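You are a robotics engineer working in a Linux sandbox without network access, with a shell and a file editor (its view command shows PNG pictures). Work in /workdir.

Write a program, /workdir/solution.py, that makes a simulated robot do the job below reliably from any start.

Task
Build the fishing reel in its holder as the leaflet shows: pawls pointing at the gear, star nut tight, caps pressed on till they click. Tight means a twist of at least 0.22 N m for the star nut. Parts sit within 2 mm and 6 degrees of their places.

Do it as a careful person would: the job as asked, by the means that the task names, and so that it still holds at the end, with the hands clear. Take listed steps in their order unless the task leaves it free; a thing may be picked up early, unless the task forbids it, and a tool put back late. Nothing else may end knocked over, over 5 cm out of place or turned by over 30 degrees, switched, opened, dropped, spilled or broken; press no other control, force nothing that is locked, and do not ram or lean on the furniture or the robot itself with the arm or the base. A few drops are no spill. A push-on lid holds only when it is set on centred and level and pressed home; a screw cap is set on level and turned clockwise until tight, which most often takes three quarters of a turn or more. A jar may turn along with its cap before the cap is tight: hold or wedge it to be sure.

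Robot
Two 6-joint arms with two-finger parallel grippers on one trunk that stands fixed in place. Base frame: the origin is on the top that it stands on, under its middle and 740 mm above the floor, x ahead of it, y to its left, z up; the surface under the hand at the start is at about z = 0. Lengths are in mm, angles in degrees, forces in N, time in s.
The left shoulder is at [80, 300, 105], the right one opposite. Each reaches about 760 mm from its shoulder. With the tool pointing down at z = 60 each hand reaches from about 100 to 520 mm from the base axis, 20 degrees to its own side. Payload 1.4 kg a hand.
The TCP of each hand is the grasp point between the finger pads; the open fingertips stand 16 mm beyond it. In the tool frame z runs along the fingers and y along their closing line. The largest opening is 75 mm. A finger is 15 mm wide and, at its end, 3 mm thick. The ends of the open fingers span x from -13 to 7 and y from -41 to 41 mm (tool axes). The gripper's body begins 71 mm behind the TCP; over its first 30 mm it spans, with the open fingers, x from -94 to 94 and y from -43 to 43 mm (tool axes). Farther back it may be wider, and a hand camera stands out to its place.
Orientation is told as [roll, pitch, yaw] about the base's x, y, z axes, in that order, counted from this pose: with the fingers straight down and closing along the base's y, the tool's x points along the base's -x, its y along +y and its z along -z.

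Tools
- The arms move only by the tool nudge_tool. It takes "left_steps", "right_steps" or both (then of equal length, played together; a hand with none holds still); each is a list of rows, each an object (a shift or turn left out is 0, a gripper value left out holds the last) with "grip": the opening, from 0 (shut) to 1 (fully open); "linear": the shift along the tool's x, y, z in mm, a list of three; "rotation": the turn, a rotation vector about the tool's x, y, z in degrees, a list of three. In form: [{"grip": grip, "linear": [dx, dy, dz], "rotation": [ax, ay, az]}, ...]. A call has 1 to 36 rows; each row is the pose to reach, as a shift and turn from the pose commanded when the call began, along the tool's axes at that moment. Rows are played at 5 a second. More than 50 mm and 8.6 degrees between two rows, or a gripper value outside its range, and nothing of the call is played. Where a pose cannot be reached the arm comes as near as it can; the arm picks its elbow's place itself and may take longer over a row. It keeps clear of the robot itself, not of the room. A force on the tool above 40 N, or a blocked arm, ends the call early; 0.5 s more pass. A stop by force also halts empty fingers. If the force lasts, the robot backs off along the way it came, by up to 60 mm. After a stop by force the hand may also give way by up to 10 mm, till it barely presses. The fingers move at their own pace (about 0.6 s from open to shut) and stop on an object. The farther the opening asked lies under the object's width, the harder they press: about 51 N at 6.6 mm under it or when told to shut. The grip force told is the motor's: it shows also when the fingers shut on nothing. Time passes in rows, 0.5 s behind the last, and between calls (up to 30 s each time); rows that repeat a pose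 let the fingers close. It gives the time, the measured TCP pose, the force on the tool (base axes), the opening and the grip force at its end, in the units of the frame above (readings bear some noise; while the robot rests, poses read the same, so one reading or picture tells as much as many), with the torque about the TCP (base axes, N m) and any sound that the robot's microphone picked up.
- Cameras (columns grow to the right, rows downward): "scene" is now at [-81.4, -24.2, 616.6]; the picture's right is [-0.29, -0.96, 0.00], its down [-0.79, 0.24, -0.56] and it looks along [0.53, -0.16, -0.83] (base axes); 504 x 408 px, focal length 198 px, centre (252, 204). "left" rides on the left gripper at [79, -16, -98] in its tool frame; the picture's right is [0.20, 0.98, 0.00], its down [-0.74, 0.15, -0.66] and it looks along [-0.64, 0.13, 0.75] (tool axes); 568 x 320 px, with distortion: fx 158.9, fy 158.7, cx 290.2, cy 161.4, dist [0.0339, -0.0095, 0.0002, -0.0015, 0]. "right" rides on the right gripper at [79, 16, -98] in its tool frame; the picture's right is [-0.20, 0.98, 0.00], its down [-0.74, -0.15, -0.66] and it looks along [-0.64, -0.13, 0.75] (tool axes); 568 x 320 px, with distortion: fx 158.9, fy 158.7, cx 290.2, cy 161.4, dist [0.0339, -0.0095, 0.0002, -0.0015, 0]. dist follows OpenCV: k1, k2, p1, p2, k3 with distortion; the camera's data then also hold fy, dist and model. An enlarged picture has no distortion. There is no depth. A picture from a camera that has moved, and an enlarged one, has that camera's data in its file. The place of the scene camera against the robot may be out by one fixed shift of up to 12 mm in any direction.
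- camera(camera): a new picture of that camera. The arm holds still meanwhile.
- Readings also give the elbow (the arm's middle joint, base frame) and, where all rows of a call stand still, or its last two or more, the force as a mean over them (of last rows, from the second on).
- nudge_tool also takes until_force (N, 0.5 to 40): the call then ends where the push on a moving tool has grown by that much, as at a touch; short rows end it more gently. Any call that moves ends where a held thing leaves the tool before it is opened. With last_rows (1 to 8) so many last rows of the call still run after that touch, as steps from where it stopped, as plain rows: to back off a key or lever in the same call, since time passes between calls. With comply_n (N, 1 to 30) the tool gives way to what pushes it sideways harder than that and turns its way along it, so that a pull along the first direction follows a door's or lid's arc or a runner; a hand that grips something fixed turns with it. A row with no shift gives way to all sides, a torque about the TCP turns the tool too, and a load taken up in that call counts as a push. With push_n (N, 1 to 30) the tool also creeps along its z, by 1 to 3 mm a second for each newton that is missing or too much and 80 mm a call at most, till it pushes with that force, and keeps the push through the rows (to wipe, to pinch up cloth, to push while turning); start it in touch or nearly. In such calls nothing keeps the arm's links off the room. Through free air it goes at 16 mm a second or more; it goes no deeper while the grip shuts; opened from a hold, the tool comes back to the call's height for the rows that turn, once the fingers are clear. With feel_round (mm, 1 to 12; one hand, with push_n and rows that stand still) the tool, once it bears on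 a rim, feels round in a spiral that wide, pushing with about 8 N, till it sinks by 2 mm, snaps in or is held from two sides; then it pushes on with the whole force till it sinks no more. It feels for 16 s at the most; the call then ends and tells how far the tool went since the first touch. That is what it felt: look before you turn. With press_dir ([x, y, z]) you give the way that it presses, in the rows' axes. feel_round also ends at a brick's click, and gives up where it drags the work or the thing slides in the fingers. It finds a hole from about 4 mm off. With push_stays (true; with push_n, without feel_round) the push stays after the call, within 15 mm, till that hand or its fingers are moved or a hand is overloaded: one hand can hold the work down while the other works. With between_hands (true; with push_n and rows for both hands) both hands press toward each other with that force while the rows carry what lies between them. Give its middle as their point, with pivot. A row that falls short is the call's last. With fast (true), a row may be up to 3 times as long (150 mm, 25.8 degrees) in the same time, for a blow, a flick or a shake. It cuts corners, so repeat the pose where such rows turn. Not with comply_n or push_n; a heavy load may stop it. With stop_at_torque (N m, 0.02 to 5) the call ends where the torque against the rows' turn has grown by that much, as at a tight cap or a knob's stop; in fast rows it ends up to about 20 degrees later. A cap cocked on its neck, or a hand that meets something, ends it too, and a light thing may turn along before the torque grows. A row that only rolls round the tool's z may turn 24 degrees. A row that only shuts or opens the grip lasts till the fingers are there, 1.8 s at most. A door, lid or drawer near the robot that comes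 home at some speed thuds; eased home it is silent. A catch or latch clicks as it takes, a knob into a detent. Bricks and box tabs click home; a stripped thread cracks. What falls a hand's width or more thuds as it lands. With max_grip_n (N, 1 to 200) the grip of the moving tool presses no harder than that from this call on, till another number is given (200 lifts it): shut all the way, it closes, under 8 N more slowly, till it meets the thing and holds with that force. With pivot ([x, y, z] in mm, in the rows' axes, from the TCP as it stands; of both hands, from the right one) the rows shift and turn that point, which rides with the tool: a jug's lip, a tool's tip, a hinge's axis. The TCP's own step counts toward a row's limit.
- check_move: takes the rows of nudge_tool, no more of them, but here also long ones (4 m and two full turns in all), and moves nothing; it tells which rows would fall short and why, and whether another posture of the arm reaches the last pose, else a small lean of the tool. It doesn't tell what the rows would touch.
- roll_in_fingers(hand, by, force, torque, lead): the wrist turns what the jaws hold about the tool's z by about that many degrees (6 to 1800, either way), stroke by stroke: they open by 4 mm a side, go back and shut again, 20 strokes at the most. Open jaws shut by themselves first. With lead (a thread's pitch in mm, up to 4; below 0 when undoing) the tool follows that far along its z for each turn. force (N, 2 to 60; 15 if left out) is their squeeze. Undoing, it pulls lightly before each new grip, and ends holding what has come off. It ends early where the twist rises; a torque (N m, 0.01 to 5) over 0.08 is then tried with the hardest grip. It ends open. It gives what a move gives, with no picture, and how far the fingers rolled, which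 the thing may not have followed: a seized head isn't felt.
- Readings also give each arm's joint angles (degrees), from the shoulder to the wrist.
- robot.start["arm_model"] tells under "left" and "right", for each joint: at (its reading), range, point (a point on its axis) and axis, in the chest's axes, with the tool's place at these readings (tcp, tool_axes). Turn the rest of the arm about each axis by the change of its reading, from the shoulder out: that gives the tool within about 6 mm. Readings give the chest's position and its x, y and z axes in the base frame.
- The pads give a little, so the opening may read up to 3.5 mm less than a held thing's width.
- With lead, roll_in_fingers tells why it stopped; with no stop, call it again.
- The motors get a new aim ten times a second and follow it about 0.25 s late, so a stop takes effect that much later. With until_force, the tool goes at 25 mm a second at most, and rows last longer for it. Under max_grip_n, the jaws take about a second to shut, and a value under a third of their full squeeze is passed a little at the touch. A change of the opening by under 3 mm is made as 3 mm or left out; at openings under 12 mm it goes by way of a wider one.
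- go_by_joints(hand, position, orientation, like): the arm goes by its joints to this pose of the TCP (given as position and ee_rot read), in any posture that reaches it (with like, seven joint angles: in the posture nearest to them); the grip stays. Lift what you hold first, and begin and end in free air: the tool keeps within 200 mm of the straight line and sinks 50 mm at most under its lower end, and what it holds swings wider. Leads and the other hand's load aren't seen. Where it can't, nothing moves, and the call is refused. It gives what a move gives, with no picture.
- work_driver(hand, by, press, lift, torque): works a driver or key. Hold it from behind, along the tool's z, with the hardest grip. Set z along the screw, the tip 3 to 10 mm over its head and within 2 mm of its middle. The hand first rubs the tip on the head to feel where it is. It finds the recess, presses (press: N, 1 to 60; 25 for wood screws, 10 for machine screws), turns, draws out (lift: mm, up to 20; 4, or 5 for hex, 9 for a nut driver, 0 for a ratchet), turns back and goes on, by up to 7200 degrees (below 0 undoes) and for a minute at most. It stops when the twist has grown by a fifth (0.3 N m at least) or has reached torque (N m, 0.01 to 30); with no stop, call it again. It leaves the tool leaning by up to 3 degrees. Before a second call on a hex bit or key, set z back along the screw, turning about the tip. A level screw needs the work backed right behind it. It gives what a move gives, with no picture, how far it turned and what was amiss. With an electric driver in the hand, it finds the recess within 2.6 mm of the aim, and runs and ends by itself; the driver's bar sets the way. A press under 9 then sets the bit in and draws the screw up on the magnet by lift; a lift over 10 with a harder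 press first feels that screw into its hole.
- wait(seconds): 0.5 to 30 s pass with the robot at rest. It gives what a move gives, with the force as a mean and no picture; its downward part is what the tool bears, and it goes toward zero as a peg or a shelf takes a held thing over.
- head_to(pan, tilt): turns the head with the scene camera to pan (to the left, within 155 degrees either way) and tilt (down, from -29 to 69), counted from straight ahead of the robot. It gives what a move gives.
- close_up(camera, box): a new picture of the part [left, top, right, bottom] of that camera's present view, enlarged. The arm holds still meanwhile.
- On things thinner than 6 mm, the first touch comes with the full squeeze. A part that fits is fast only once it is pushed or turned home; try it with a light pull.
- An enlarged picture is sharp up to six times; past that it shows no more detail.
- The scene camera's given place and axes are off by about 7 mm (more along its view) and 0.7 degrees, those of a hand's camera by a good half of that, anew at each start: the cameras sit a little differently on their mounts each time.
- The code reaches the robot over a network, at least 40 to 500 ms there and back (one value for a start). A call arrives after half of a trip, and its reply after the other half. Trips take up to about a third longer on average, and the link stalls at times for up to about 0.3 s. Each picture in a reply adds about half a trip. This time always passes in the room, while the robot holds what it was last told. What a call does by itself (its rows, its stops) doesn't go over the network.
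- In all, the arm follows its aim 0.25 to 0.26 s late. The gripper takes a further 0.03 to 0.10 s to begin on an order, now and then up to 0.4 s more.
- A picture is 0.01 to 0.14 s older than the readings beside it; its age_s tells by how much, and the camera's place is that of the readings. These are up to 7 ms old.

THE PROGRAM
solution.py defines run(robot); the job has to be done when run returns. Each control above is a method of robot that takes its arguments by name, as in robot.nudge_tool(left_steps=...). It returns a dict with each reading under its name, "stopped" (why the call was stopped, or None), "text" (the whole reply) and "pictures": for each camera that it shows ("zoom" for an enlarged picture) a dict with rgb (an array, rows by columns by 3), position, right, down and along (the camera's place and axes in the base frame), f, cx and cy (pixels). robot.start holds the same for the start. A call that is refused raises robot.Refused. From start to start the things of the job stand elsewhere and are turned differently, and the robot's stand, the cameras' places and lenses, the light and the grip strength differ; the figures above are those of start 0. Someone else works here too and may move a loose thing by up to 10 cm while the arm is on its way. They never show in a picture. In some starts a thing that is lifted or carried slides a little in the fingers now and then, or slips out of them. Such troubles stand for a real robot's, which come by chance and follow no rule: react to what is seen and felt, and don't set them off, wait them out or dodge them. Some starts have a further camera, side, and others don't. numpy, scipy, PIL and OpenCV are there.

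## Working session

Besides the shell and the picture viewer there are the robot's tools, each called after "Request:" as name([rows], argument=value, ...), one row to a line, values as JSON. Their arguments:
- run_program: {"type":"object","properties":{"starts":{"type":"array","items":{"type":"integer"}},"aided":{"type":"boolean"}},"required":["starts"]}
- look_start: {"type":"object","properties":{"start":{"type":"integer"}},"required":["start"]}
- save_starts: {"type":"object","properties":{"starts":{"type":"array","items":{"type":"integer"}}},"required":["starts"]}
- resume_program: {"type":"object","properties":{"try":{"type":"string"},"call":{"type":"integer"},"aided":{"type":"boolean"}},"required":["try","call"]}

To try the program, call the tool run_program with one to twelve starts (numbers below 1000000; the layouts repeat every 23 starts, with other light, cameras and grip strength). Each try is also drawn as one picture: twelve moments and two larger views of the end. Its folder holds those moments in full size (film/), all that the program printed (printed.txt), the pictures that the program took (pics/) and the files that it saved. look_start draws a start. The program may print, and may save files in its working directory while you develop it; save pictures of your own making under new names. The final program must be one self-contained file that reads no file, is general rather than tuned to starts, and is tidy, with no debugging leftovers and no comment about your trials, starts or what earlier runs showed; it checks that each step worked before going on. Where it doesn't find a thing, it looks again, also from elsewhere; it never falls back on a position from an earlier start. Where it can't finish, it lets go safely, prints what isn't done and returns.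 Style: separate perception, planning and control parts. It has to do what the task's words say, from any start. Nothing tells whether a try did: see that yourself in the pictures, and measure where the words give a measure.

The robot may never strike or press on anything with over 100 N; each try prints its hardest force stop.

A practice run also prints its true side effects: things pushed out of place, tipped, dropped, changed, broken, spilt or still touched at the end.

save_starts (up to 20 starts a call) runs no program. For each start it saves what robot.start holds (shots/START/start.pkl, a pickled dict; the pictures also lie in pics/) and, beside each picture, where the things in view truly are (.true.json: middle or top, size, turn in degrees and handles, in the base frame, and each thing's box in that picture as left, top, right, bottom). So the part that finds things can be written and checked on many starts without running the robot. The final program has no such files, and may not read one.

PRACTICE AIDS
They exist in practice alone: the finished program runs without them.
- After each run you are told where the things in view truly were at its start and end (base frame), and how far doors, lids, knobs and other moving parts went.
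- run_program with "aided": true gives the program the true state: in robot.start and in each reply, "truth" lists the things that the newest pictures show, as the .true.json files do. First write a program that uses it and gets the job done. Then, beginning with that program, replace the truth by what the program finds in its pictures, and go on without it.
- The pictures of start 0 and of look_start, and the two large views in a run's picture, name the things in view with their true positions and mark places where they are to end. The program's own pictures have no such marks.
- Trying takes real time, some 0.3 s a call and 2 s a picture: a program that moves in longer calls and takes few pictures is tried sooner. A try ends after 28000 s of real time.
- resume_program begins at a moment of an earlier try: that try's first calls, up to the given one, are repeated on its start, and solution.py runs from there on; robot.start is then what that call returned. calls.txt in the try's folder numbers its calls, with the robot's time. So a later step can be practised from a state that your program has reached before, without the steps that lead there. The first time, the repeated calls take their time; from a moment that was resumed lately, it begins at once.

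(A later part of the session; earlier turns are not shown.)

```bash
cd /workdir && ls && wc -l src/*.py && ls runs | tail -20 && tail -30 solution.py
```

```text
dev
dig.py
dimfit.py
e1.py
e2.py
ed.py
exp
ins.py
lab.py
mk.sh
mk_all.sh
mock.py
mont.py
nearstat.py
pics
pm.py
rect.py
res.py
runs
sfm.py
shots
show.py
snap.sh
snaps
solution.py
src
start0
survey.py
t1.py
t10.py
t11.py
t12.py
t13.py
t2.py
t20.py
t21.py
t22.py
t23.py
t24.py
t25.py
t26.py
t27.py
t28.py
t3.py
t30.py
t31.py
t32.py
t33.py
t34.py
t4.py
t40.py
t41.py
t42.py
t5.py
t50.py
t51.py
t52.py
t6.py
t60.py
t7.py
t70.py
t71.py
t72.py
t73.py
t8.py
t80.py
t9.py
t90.py
t91.py
t92.py
t93.py
t94.py
t95.py
t96.py
t97.py
tr.sh
trace.txt
v
    16 src/00_head.py
   122 src/10_geometry.py
    89 src/15_kinematics.py
   292 src/20_solids.py
   192 src/25_parts.py
   275 src/30_vision.py
    43 src/35_cameras.py
   238 src/40_finding.py
   152 src/42_scene.py
   219 src/45_hand_eye.py
   396 src/55_planning.py
   257 src/60_control.py
   669 src/70_job.py
  2960 total
031_start17
031_start19
031_start21
031_start4
031_start6
031_start7
031_start9
032_start46
032_start47
032_start50
032_start51
032_start52
032_start53
032_start55
032_start58
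032_start59
032_start61
032_start63
033_start53
033_start59
            s.n+=1;r=f(**kw)
            if r.get('truth'): _truth(r['truth'])
            return r
        return g
_print=print
def print(*a): T('PRINT',*a);_print(f'{_RT[0]:.0f}',*a)
_run=run
_RESUME=None
def _resume(robot,k,st):
    r=robot.wait(seconds=0.5);r['pictures']={n:robot.camera(camera=n)['pictures'][n] for n in('scene','left','right')}
    robot.start=r;robot.n+=st['n'];b=Builder(robot);K={k.name:k for k in globals().values() if isinstance(k,Kind)}
    for nm,p,R,state,m,u in st['things']:
        t=Thing(K[nm],Pose(p,R),{K[a]:v for a,v in m.items()},u);t.state=state;t.turned=state==LOOSE or k in(11,12) and nm=='spool';b.scene.things.append(t)
    b.fitted={seat:min(b.scene.all_of(seat.kind,FITTED),key=lambda t:norm(t.pose.p-b.seat_pose(seat).p)) for seat in SEATS[:k]}
    b.scene.bare,b.scene.foreign,b.scene.searched=st['maps'];b.scene.map_clutter()
    for a,x in zip(b.arms,st['arms']):
        a.aim,a.trail,a.posture.errors,a.posture.covariance=x[:4];a.eye.mount=Pose(*x[4:6])
    _hook(b,k,st)
def _hook(b,k,st):
    try:
        b.fitter=b.arms[1]
        for seat in STEPS[STEPS.index(SEATS[k]):]: b.fit(seat)
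    except Stuck as e: print('not done:',e)
    b.finish()
def run(robot):
    try: _resume(_Robot(robot),*_RESUME) if _RESUME else _run(_Robot(robot))
    except Exception: print(traceback.format_exc()[-900:])
    T('END cpu',time.process_time())
import base64,zlib
_RESUME=(11,pickle.loads(zlib.decompress(base64.b64decode(b'eJzt2wd81GT/APBcW8oqewovUJYWUbAvyIYclPdt5ZC9RBG76BW66LUFKhtLLRRRPBAoyBJEUCmrlCEplD2kzJZdKetliwiKhf7bXnJ3uaznSZ4M/ef3+SgkefJ7vs8vyXNJ7pjqMb+TrwEriUlWn1TPOHN4VJjFOsLq45PqERYaGGtNrR0VHxkzodXI4OjY0FaR8RFx4YGxsYETrKleI2NDg6OjLHGx8cFx1i+tqWVKW1pTy0aF2Jp8aTVhSVY/Q5A12TrA6mMymNyTrOayqWVC4ibEhJbs4jaqgzXlU9tW91RDF2ufPn16FRVH6f9MWJw1KMWvbhvL2A0dTAnG4TlNEss/DzGWerGORmvxZrOnuXxJL+aK9j5M7jOt5hopfgETylnWfzY3F0+ILYunZ93HMTLIZYLajvHGI7ykn1TPUeFxcaEh1pI6ecQEjouwmj1SPS3BgRHFVfqyuEO/cjsMC4N6dD2GW2cWU8zu5iYlK1cnrz3+bbUC28rUskHFRS2usdW28T/mrx93ariX3FinuMZjvMcFWsyhsd7RUd7hcRbv2FBLHNnYEp9Y63SDHLJx5ZjiTZb42FDvmIjAuFCyTfzklndOnrtEtvG0RISGJti3jVr724XF6eS2cpa4wFjvqHgqe2pk/RFh9U5Qe5oDo0IiqD1/u5c+rm2bg+S2ChHhUaHeYfGBsSHk9kF3l4xM7kYOI94ff2SrXJzVx9yV5QAllR6eus3KVl4bPDDO6F9j1oKN38caqYILHVaviMLNz4oe4iPc095sUjHMfvjIZaIiuR3osJaJiI62hJYcVbO3bTDb1kzrPsr/BP0oDllz+9bW7dvJlS1sK6e3PfC9W7NT5Epf28pq0aE1Dq4na2F+27Zyd63ktDJHc8mVHW0ru31Zed7rlXeSK7vaVqb3/LZN6oZ8cmV320qfIdujBnb4iaovVamS+nbnrm/HS9MS8tonGosCinacHBUDXN/Abz7EHz1/iI9p28T7/MsVBLUfuYxT20Hqax7gVNlOW0f+Miv6KL2yYZ/929LoaCa9sqsuLljS6uAuemXHdWj1Yv07BL2yhflj+7kv2kWvbMaqr2ptCs6kV3ZnAfHpmraZ9MqWbxC46aul+WyV5Tlzf10e4fVKusW4Y8m6LRsrNM8CreyUvk/v+RWfmWaPD86OiZxtryC5TFDboSubNqPB4PyDh+mVbd3Rx/dspX30yvpWWe//4sUBcuWbtpX5n1+Y0/TAbnq5V17x3HOn5U/0cq9dkDfe//I+erkrDP0j6Nh72fRyPxh+92abwwX0crsNir8xwfegvdxuwRcXP9+bWlJuX+5ys87/WQME53+fln4vPzt3Fc/9o9lrYXvv2k9kchmntgOVu6FTuRP9mr7Z//xFerlvPkicnJx8il7uoQE73lnaOJde2W2Wp2f3J16nV/bgoPSPElYcoVc227NswJkze+iV9f189wns9Gl6Zb845N1p5O4DbFOwN3dlD/ftOrvLhXHGfR1Cqv1S0Ww8fqwk2gtW9lRBblL3NreI/W8X/dWywk17BcllgtoOXdk3jsTnVJx+m17ZxbXzxh99eYxe2eBW1Xt165zrOkX41g27eoZeWVPrDwvurnOZfK9Hd/uD6H6IXtkNYW79Dnc5S69sp5Qn8W8OYvtwK/6UjI4ICY21chd4e+bjlr17JRhD/ebvmZtL3boIzxT9yzVf807yTWJVnZ/vnNvuKPB62zIRQG4HKXDpR31USMldxyTr6HLFt3v+eP6atb+P+W9/iz9+flFJLC4ZTkXy1sN2z8E5pq2HGqUl3g4znnh4uPKNX9tkgY6pU8yUL/Ia3MW/GVb92PoX+XY7uYx3JLeDjGl0LUPJLevousV/2A7TozGZpzbVI+cbi/NMnlrR6b6KZ1zst5nC08y5/zWdVC00B2+88yfzmgcP7OMil3FqO8i4Si6G0a8XD2q0T/H/LKDXcUCVBh2+2BVrHJB3fK/nVfBbqaT4t+c0rXUZb+82wGP4tHt2OrmMU9uB6M4fSN1izJ9sbHOZfh1X3xvSwpRwiH4dH3qzacDK1efpH0hTovfXa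LtmB/3iHhzpWdTcM4N+cScvXtL4k1rn6Re34Ux3YqV1H/3i/mBzP2Lwn5foF/f9nakFm1/PsX8gVXWcNRVst8DewYExPCeNafOwsJ7Vpho/Ll4z9J0g4Mr7jmhc/ITzEA/Ie9YgNbeSvfK9bMs4tR288mQ9P+lx3LduAjmHjQ6yXx+b2uXlXzx3k+VOJ7WiJSYcYKhjn1f+IbL5YGPz/5o9Dh4elQU61Bmz5r0oGUpSjaqV8u7XtQ+JXCao7dAn2dz3v9kYUiebfpIdjXTPSPhxP/0ku905cPMkv/308+mIX7+Mj+7vpJ86n/5QcVvtY+SN/uhx9vJ5H616vYn7FfrZk1Rz3fyQphn2mrqPbDQj86eVJTUtGxEaOCoilG8effNP/+kflplsbLijfNC/micB1zN+3gusj9dD4sL3CV3Lv/jZXjdymaC2g9STmkfTSj8VTgUmnh16erWFdh2UscRER0dAz5s9BOfNtEOtV8xdeQmfvWNxN9PXjsmHXMap7UDnRcm8uc720bY9I2XL99Npc6ftOuAcgfvunNZPGs8wbp0RiBP5EUbQI/Fn+9SnJWdu1Ybbln+80Mc+AnIZp7YDjcD5It7esv5sN7+TjIu42RsVCnOS2C5ivk+HpQtWn267K874KOyXa763A4Hv8ty+w6cGPL+Bu8+a2LFvD8fdHLmMU9tBD5D9wv3yyebyPeNu0C/c+huidnfNP+hyl7cpZOeSt1wesav3HnHf9NcJ+gdBYvVK1dMPn6HP+TvfOv9q3Xk5LPduxR1AntD9BOv13ztn0u6su4qPM7boefVnx40MuUxQ26HrNW/nwKVNy52kl2bqkfyGUYEF9NK8m/PNgk43jtNLU+R78pWtBSfopbH4r2jcmMhinGJjqtT/IWXMSfpEN2YcHjD9a9ani7dhn9sGCdYxpR1W5cshOURY7U9e++KR44aKXMap7dB13P/aD0+m3b1EP+8i77820Fx4hF5cj2+WXl7cJ49e3FPdw3d8OOcUvbj1ata89+2KAsgHr8f/8WrRr+kYY8YH5sc5o6ZnUWih0vQo9zFhfH4XvzHraX5a1av2EpDLOLUdqDTOn6VZ4/+Dn2mYSy9N3caTun52Motemqy61ebPdT9CL81Fz1jjjA376KVpm134KMR4mP4B2/Gpx0ZT5yz6yehR2DFywcUz9nmt3ae+Q1J7/lZ6GxYUGDyGesfJWc99fYrcBxWfap4VtiY3f0Fdsv8WPNXmtvpoet2DN4nur6REXJvgeM4y2paJr8jtoKfa6H5uJZ9Bl92nDEwJOmiRNuN0F+Qb32o3be2JB3jnd8dfGBZw0s4nlwlqO/SVknLnSZusHw/ST4dL3f+a33/wbvrpcPJUl3ZVWl+jnw6rsR1L5p93eVXX9YDvR1Pr5NBPh2Xv9BplXpZBPx3u1I/8bu/2/Yy56fKqtWcWEjn0uenIy0tXgmMz2C7AjuAnTCX/KX9MSRkqWPHlSTPv3Xh+E6+59cn92z0dJwa5jFPboSvetVJsmvmTn+gVDzZ3bDPvhcvN7LDh2yvgD7fQn5iG+IcGXIjfTj8Mjbaum7rh2lb6YTj7YP1XUQfS6Yeh4HjWuMU1L9MPQ5P3ljdqNCKbXu6W3ao06vyc5V10aKpHZGCMheUivWlKK65e1VS3IF/nb3smsn3b06PHbAwzGPjL5xQG3nDZDJyVpz+IpjA0NDo0NrbNmrGxg7Vg49iqDRunWX0a51bVbQIbtWtTAsfXOx9NCZzYsimBE102BXDiyyY3jq9fYZqsOKk02XSAnauBE+hRRZxgh+A2tDiQ7iBsKHEgvcHQkOHA+oKjIdIB9gRtk4yD71ExHFtC9m4UxnGkQ2gTjWOzQIrF4gTMrBbuaoqkMXElqYReMbBRnNXogrVbARsDwk2T5qWXDfi9DFsG5DZxVwQgTXKgockhE4MDp0klS6AJFU19Gndq7dKUvkoZu/ImV4kmWDSlaZjLnkLZlaRh9D2F0itKo9lQUhDQnGws6dSl8b5hc92I7tZNqo2lB2VpUFMG2rtxqntRNgTnG//NrdAdOe9g2XqC9/HZ+Gj8360goPF3Lp7G+HYUGibpgZ5/rLAWnlRobIJ0cJi01yACI3XpCtYmLcBl0DDENn4X1FtexO8DeWFwAfV7BS6VPG9BbDSD6KPKlRaFyzFkdDDJYf8Yckg1IjMYtEvDnD7rbH9qReawkUtSa4b2cYWqlhgc21BhuhZqYbvpwwDfl/LLoELw4ZXqBgN/WYpGJlQ3p/Ne+tEE7hWoFZwGuGTANeV/lpWBJmwHQctRM4iq8dVNFhn3WcS6O19b9DTeM9w1h8BTGQKZ6y0bv9w5D2tTZDDHrA1gY+Rhec4XcxlwdudyYfJ8k8DyQo6xgKxoEM/ELo8Rdo7t9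kfcDRC8je9SoMsonDiSfTi2/6TZMBJDXycBRkMyACzbON+IOLuddpBIYshcC0c7TuxvRMgtTuc7tUKKjP/rFeZGtiNPEzp2EX7RCCTjtDE+PznesZF/0nLbE0iTAc9ajOd6CuQiI9OLLBzQ+wy++ZQmYsjshRTz/MRIAxS0lwOO0rFVxzYSEXfcjCwwNsdOTkJ2nAESxzwxoHCOnTDOmjnbIHCMXFA0p9nQ+U9uGsQpx5ILWGWHANTM3swAelSlyBwWMBk1BDAcWy5wmZPN0TFQf8IzMHsucBmtUgAy5x5B6stN47stozXGQI4m6ADo/diPifM2ZjsWmev5Jt0mXAiDYzbglTlNHEAyIRt7f8x7C/amsHVgaQ8nY9cKutDa+CxCbO6EkDbOMfJ0DC8TZ4OTCQZvGSTbpMiELiw4G1KZ8EUPY0MrQ2pDLJOJhuYrEyoXShwKF9U1792/zDIJ0xu0Dbo0ImQibUhpgp/OMsqE5fwdqSfj6xzSJq5zRWyMjOxLjK4l0EBxXDS2zexoNiZqGxuNp1ueEnI/C0DRMJc+Xfa1dwZDk8lG+6vjD0bZnBaZlUV/vrmOiutaxPgvA/6exdqcO8ccK1jOJsk2MBr7ye4wghRJSZtzApAS8doYrxsk2WCCPYVwR7LbOJPwlQychkTGZePuRl4abx7emoHikMDYbNzHW16bUB7aWwLwHChsAmkwp6K57Ce3jSuH06eKgW3WYwwAuY07h+snJXM/wURibI7+OXLQEmGYgU2GwR5S8BsKnnyMeygDR4nQ2ugAqSlQ2hAMjmsykZoaLQ1h3UB2BrmUnJoyH5vEJKc3wdj/sZXQGxGmTWrdWBSsyQBYqG2cTTj3Y3lKZLdJnXu5Wwjux183VzwAjevsZM7kzrsATGm0J1zmXiA0jL0Zy7MTczA8MtYaQF6lnGDOHoGKxp4P8rFZBE1M0TDa9SIHTdBlYJ2B7LtyTEZSaaDBkxXygR6IBgUWTouSBvbBJIRDIZP6AsLANikJypWhMQTwE66cMu4zVHWYgfzEQklDJuN+D6sB2/8PGs+dl9o06S7xn/9y2wAyiJVJtAEkEC+TbJNRJu91IE0mp02qTD6bdJlcNhQyeWxoZHLYUMnQ29DJUNtQytDa0MqQ3lMiD+3K0D6+aNEmjwyFTS6ZdJt8Mqk2OWUo32hpaX5jpEFNE21j5EAuE22THybWpgRMpE0RmCib835yykTYlILB25SDwdqUhMHZlIXB2OS/LMXZFJgvxNkUPskgbKrBBG3qHEsQmzx3PihsctwtorFhwP8aWWmb6iUrDfaaaSO0KwP6PZJqoV0Z3aa2xTW0K0P16wh5QrsymV4WIArtyvTQQw899NBDDz300EMPPfTQ4+8T1jhrkNnTXN6EJVnNFZOtA6w+JoPppiltpnV0phuGpfToMVvTv9yUi4ZAJyNNyz9hloiTmaaNf9CCHKcATfQ/HVEoNEwTgVOOBo1TkgaJU5YGhVOaBoFTngaMU4MGqFOJBoJTjSaMU5EmhFOVxo9ja6sRHFdLDeh42qmNE2imJg6gmVo4Sc3kxYG1UooH1B+bTQkeUF8cOPl5AP1w2hR6sAZoogYPoANenMwvc4RbCIWMPOk49XxANrV4oDg1dMA2NXxQOM3cjWqAB4/T8nsoBXmibErxxOKU4Im3KcDTMk7DNAk42WX/yEtVEZqm519Nf6xqmPZPuldSlAanU5oGzlNDBshTjSbMU5XG71MbVhralZWGhmmloWGaQZ1vSWBCwzQ99NBDD6VCwxOhhj9/NXzfx01T3SdAc+iU5wrTMNd/Sq4pGmsZdZpOk52m6XeLWn4lq4hNp+k0bdOUkGl5XhOjVU0m6FNZRg9M26/JNGzTrszJpjaEPbRL06umhx56SAvtXqiKfCyIS69hmiJTr0bPmJL4+9K477xlP6JCDyiuTwUOoewXAiTN4WErpDZodKc2aIz9tEvTjgxz2VM2mcQfO2qLJh9FKk0wl2o0gFRKyGhNIFLJRUOSCRkNVR5t0tAVn54TURrENkQj5L6G1KbxXuCq0thlUvOKTeHcP5dMok/c3vwY1WiKsAzgn0HKy8Q9E2m1apqlgauUpolgiQXCDg6+ZPa/wRLR0NjXO/Zw/lMmGk91uGTO+0LJQGmCh83155bo7hjEoTDOlpJdQq96eFmshwwZjJcm5OK2IZFx0kBcXLtxdySFBijipPF3BCVzosGq4MsgTiYyZJRJpMkpk0aTVfZPpWlXptMgNNqkuewisVuENPES9l5RydC5ENOQwpAdT8Qq4NCmipemKsoWmkSVhjZVpaFZmE4TF9qlafci0GmiQqeJCDU/C0T/Jk32gLuPVMbk6FmwgWo0wQYavQwwnSYidJqY0C4N02kiQqeJCe3SXGU6D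SR0mpjQaSKCIdNpAKHTxIR2aUyZThMOnSYmtEtjkek0wdAsjQ2mCRo7TAM0LpjaNG6XyjRemJo0AZhWv/5XkQYAU4UG5FKDBgpTnAYOU/yLII3S4GDK0WBditFEwJShiYIpQRMJk58mGqbln3Nr+Nf58tGkwmSjSYfJQ0PhkoWGCIZh1jhr0PzJVtuC2dNc3oQlWc0Vk60DrD4mg+mmKW2mdXSmG4al9OgxG1mvqodAZeWoNCKbTOeBVBvbVo3Y2Ddqgsb1U3Ut2Dg3atmmIA6apqBOjE0pnBiaUjhxNkVwImlK4Hg65qfJj+PpV4gmM463V2GbfDqhmR/EJhOO71+dgdvkwDmScnUIRkOOoyWUSEOME/zXKnA2dDhGLsk0ZDqQX/LB29C8GGBdydIPpE366xQOLwqbJBzX7uy9QNOk4Jz2dcnG2ocIm/RzjpGNtQsxNIk4IId4G9pXxSyruZrKieNMJbxKbhx3IoB1suL48qClQeN4syC2IZFx2zRDY854yp1tgmkYKzVME42DgwG9a2GsVUYG9BrIdbUolzw0xit6DdEQHFNoGPB7PTVo/J8G6Gwy0lxtStCA33C7btUQTZpNFI3rLpevIc+g2GFi78GBh+jSApyG6vEAqCGcTTSM2SfIIMBtkmAQIaJu8jNcVro0UVTHlRveJieMnh/aJrOM06agjPvSE2tDBTNwf/fj2s4AdkwZu4mGlewL2gmQjbaXKJZQD67DBbXRd5KLJmp+E4uBkxmcZ2GXvmWlCct4O9eijN+mrkxmm2iT7DaRMgNtT/DHDPlhDA74c4YCNCYEJQ0hjMWmHRnD9vensbVHLXOdUODLIxsMxZtR2WgIvlTh36oYTSCFcGfy2cTSRNVUuswph4Zp/A3kpAkn4dsOK0NM4zkZoWWK0eBlqGlcE5/MMugvoqQFehoqHD2ldmmCOMARyiFDUzXhXtHLwB76AXpFDwOigXSLHsaVFFYmz9sgqTSBRlJoQo/VQDK53qHxZwTrVCYab90A+1SwagbYk0hJmQZoAn1zbnbtW0EZyEzq3D1yGkjfgDgtyjhtGpBxHFRNyFguhpK/akHGrhBvQyljRyC9GdKEDbGMwyDGhlrGRYC3IZdxCpA+rrCtlUJDVTeMNjWRCzztBWnwNr4uKAzVzmkvMeWDtYFmhqcxIZA2kLzMVSAw9vEpQAPUSbHB0AyCOyG1AeRkrIWQSTnfIGnAd+NcNjYuKhpssPWHiiZNxv5wL8kGRIKd3Ti80GUD6xSmNQcYvU1iGhlpktPIZxOXxbmtXDaxSZzbgthQHA2oHWFsENMAR064QUHZBJLTGooenCMROpvUkTFSQSTmzy51ZCy5ENkkDow9GRqbtIFxJ5NuA90XzMZsLzI9MAvYxtJeXHpYmrCOrS9RNvYW3PtRfwO82kXa+BqgokHbAOxcNIN9O5AM+nQThLHl4iwTPw1yBhFisSUTK8Nsj48oZVwnDTQNk4HG96jKZeXMi5LG4zJwPmzJJ2OjcR83cJjaNN6c6GnsLsBqOadEKQMNwIy6DIQGNwIZYAbOmV4DNLauhbYrS2O9f1SfBrC3OjDXx07kNPEyEJqkoslaNWkyqaca3/5SZfJdBtJl0r8/kE8mjw2NTA4bKhl6GzoZahtKGVobWhlKG2oZOht6GSqbHDI0NnlkKGxyyaTb5JOhvBvXlk1eGYSN0VhuGdy3ZcrKoF5DKiyDsSktE3MtKCWDtykng7UpKYOzKSuDsSktg/01gBZtasjgvzrWlk0tmbBNPZmsLx1ltakrk/stlTw2tV0loV2ZxN/8yBzalTFtanucQ7sy5Z+dYEK7MvS/X0IZ2pWh+t2GPKFdmR566KGHHnrooYceeuihhx566PHPDmucNSjZmmqIsr670j3VIzA20mIdYfXxMXuay5uwJKu5YrJ1gNXHZDB5Fi/USPF7K3/hKn/LHN+smZPaN1te0MqYtDxois/OQUYv98LgjQ8GGm8e/rhx2Y6PCbdzy/rfX9I7q6QHZjY3k+fM0nwfrSbOJWZXyCYGnz/m3iT3GrEWS2l25eItYor/5FV13ssnPD7umXd06QVi9Sm/sMDXjxD5rf26TvO9gN9/sGK5od91fFHKG5X2vpuLH9pbduq1qGx8Q0Sdu9POH8fnDMR8v535C87ef3nbaAK+aFb9xsmpy4jY10cubtryCR7U8ngXwusJMengvUnP1mDGmNNeVyLH3sff6PLjzKhWHlm/xfzv7J/ZBuPjWtNN24cU4eFF7UfujjMYOXoxlS8dZY9P3TDsBPZ6+sAvMvBxZzdVLfgzAScCrr370YEp+OSoN7w69kohOmW0GLU9YQgx3kDcil2yFV//0Jobv+EgUX3tuzWfeF8ltrRuE3lraDoeT+7/1bkafQuP7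8O/SFiW/21wGpFes/3T632ziJ+u9q/ydcrbxK5Zr1xPePkxXikj4b10002i96rc0La1D+H5+7zmZoT+D99C9m8l988+c6LVv4acwhOXrR878M4JInx4YM+HuT5Ercxnq1cVTcVHtPA6Zri3AX/YYNH43qM2ElfMv/a6vPBXfAbp/5Hsn9p/7C7/3gN75+HLnmVXntvodTx8ZzV86K25xJW1da71uXsTbxa9Kqn7u9nE3KvuP+x8VEh02mIbfx/Sv+o9W/9dfrft39yji9dbyxfg6YnDffa9+iER26Jz5ZlTvyZuddlc11qwjZgwK+TqxKOz8HFk/c6Q43+V9E8j+9880bb/kuandoQf2Y8fK1O93u/ts4nw/Fd6T3gtn9iyaevUZkc34d+R9a9M1g8nx19A+tuS/R8g9w+pVfvXHeFVjYn1yhbO8ZiGv5+4eei4g5WyapLHrxdZ/8tk/VqT499B+keT/b+sb9t//NEK277/1ss45/aWiF4Lb+DryeN/hTx+V8n6zyPr15Yc/1LSP5Tsfza5f8U44qvMvCYcp6q77YKom92zR4sTSYOMQ4qejfRZ1jrruw9nTm+3YhjHZexucrddxgHfPWrn3bLnETyvweOYhStvEVcueS1PSb1OhBMTA9f1f4gH+D4Nn5iTjT+7Zulev9sevG/s4vcHm+sQ26JGfFa+6DoxcUKXfZVfvV16ucZZeeafopHX/ZP/Gpb1x65x0f3X1czquTW1w+PEIcaYTYte1h7S37i3YY7X3PdPEfVnY58v2pNGCM0/ixeVxGEid1VM1wq5BcSAzIZJd/vnEW1K4zRRvFC85iLR4oO5e3/3OUaQ7XGyPU62x8n2ONkeJ9sLzD8o53GB+adwzdojH2/di4Om3HC+zvDLv03Dq7xsPWDAV/mE6/bGVwIf7Jp8QDBf/zFfdz1fcy1xecbu+sm1jMSFqsPq1rFcYez3cF2rnSmmo5z57n4/PK/w8xv4kb8W1f7r54n4SP+n2FtdrnG2t0wv8l8wtInRdX3ZqWWOvxpiNPa9891z442zeMG+JPzEiHpZQuO4eG7k7NrfVrbn61X4ysxLP2Xi70R/+F7fk02yfK+Hr5mQkcGoE1eMWTR4S2y78sYLu5fX8Gs+Gt+wEAv0jysiCjvcXb20XipB1Z+qHzV+yk/1T+2ffiZoz63vg4yhA86cL9ftMf7454aRj4Z1zKKOH1V/qn7U+Ck/1T+1fxNPfOFjY0/j5Mu/JXRpFWWvM3X8qPpT9aPGT/mp/qn9G7zRactr7ToIzD+fP5zX6vP+A4yfz09Iqzm9rfHovLHVWrYZIjj/jNi2ZG6HsCPExCu5O35IuEXcTz++MW/ndaLa+qajj/V9iO95Y2mH+l9mE+3MISuyM/cQP46aWdDpbjCeWdj5h5VtbhADl+08cePZLXL+CY1v9X9m4LVn'))))
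```

Request:
resume_program(try="032_start53", call=930, aided=true)

```text
start 53: the program ran to its end; ended at 2773 s after 2304 calls; force stops 1, the hardest at 40 N; side effects: none; picture: runs/034_start53/film.png
truly, at the start (base frame, mm): reel back plate middle [789.0, 315.0, 49.0], turned -47.0 degrees; check pawl middle [598.0, 294.0, 5.0], turned 11.0 degrees; ratchet gear middle [711.0, 413.0, 5.0], turned -67.0 degrees; ball bearing middle [469.0, 189.0, 4.0], turned 110.0 degrees; line spool middle [172.0, 192.0, 29.0], turned -115.0 degrees; ball bearing middle [534.0, 221.0, 4.0], turned -72.0 degrees; reel handle middle [325.0, 298.0, 13.0], turned 5.0 degrees; reel handle middle [316.0, -10.0, 13.0], turned 24.0 degrees; line guard middle [420.0, 260.0, 21.0], turned 2.0 degrees; star nut middle [220.0, -220.0, 6.0], turned -32.0 degrees; handle cap middle [613.0, 227.0, 7.0], turned -149.0 degrees; handle cap middle [514.0, 144.0, 7.0], turned -72.0 degrees; reel grease box middle [325.0, -396.0, 30.0], turned -137.0 degrees; washer rest middle [193.0, -16.0, 8.0], turned -148.0 degrees; leaflet middle [596.0, -64.0, 133.0], turned -131.0 degrees
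truly, at the end (base frame, mm): reel back plate middle [361.0, 164.0, 67.0], turned -136.0 degrees; line spool middle [358.0, 167.0, 65.0], turned -116.0 degrees; cork washer middle [358.0, 167.0, 74.0], turned -105.0 degrees; pressure plate middle [358.0, 167.0, 79.0], turned -46.0 degrees; spacer sleeve middle [358.0, 166.0, 89.0], turned 7.0 degrees; reel handle middle [340.0, 130.0, 73.0], turned -94.0 degrees; reel handle middle [376.0, 204.0, 73.0], turned 135.0 degrees; line guard middle [311.0, 216.0, 44.0], turned 43.0 degrees; star nut middle [358.0, 167.0, 101.0], turned -16.0 degrees; handle cap middle [376.0, 204.0, 92.0], turned -82.0 degrees; leaflet middle [-171.0, -833.0, 133.0], turned -135.0 degrees; lantern hood middle [-361.0, -544.0, 18.0], turned -135.0 degrees; reel grease box middle [325.0, -396.0, 30.0], turned -137.0 degrees; wire guard middle [-410.0, -693.0, 48.0], turned -135.0 degrees
1600 Once more: no free way for the arm
1661 Once more: no free way for the arm
1724 Once more: no free way for the arm
1810 Once more: the arm was stopped on its way
1834 Once more: no free way for the arm
1972 Once more: no free way for the arm
2060 Once more: the arm was stopped on its way
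2188 Once more: the arm was stopped on its way
2207 Once more: no free way for the arm
2269 Once more: no free way for the arm
```

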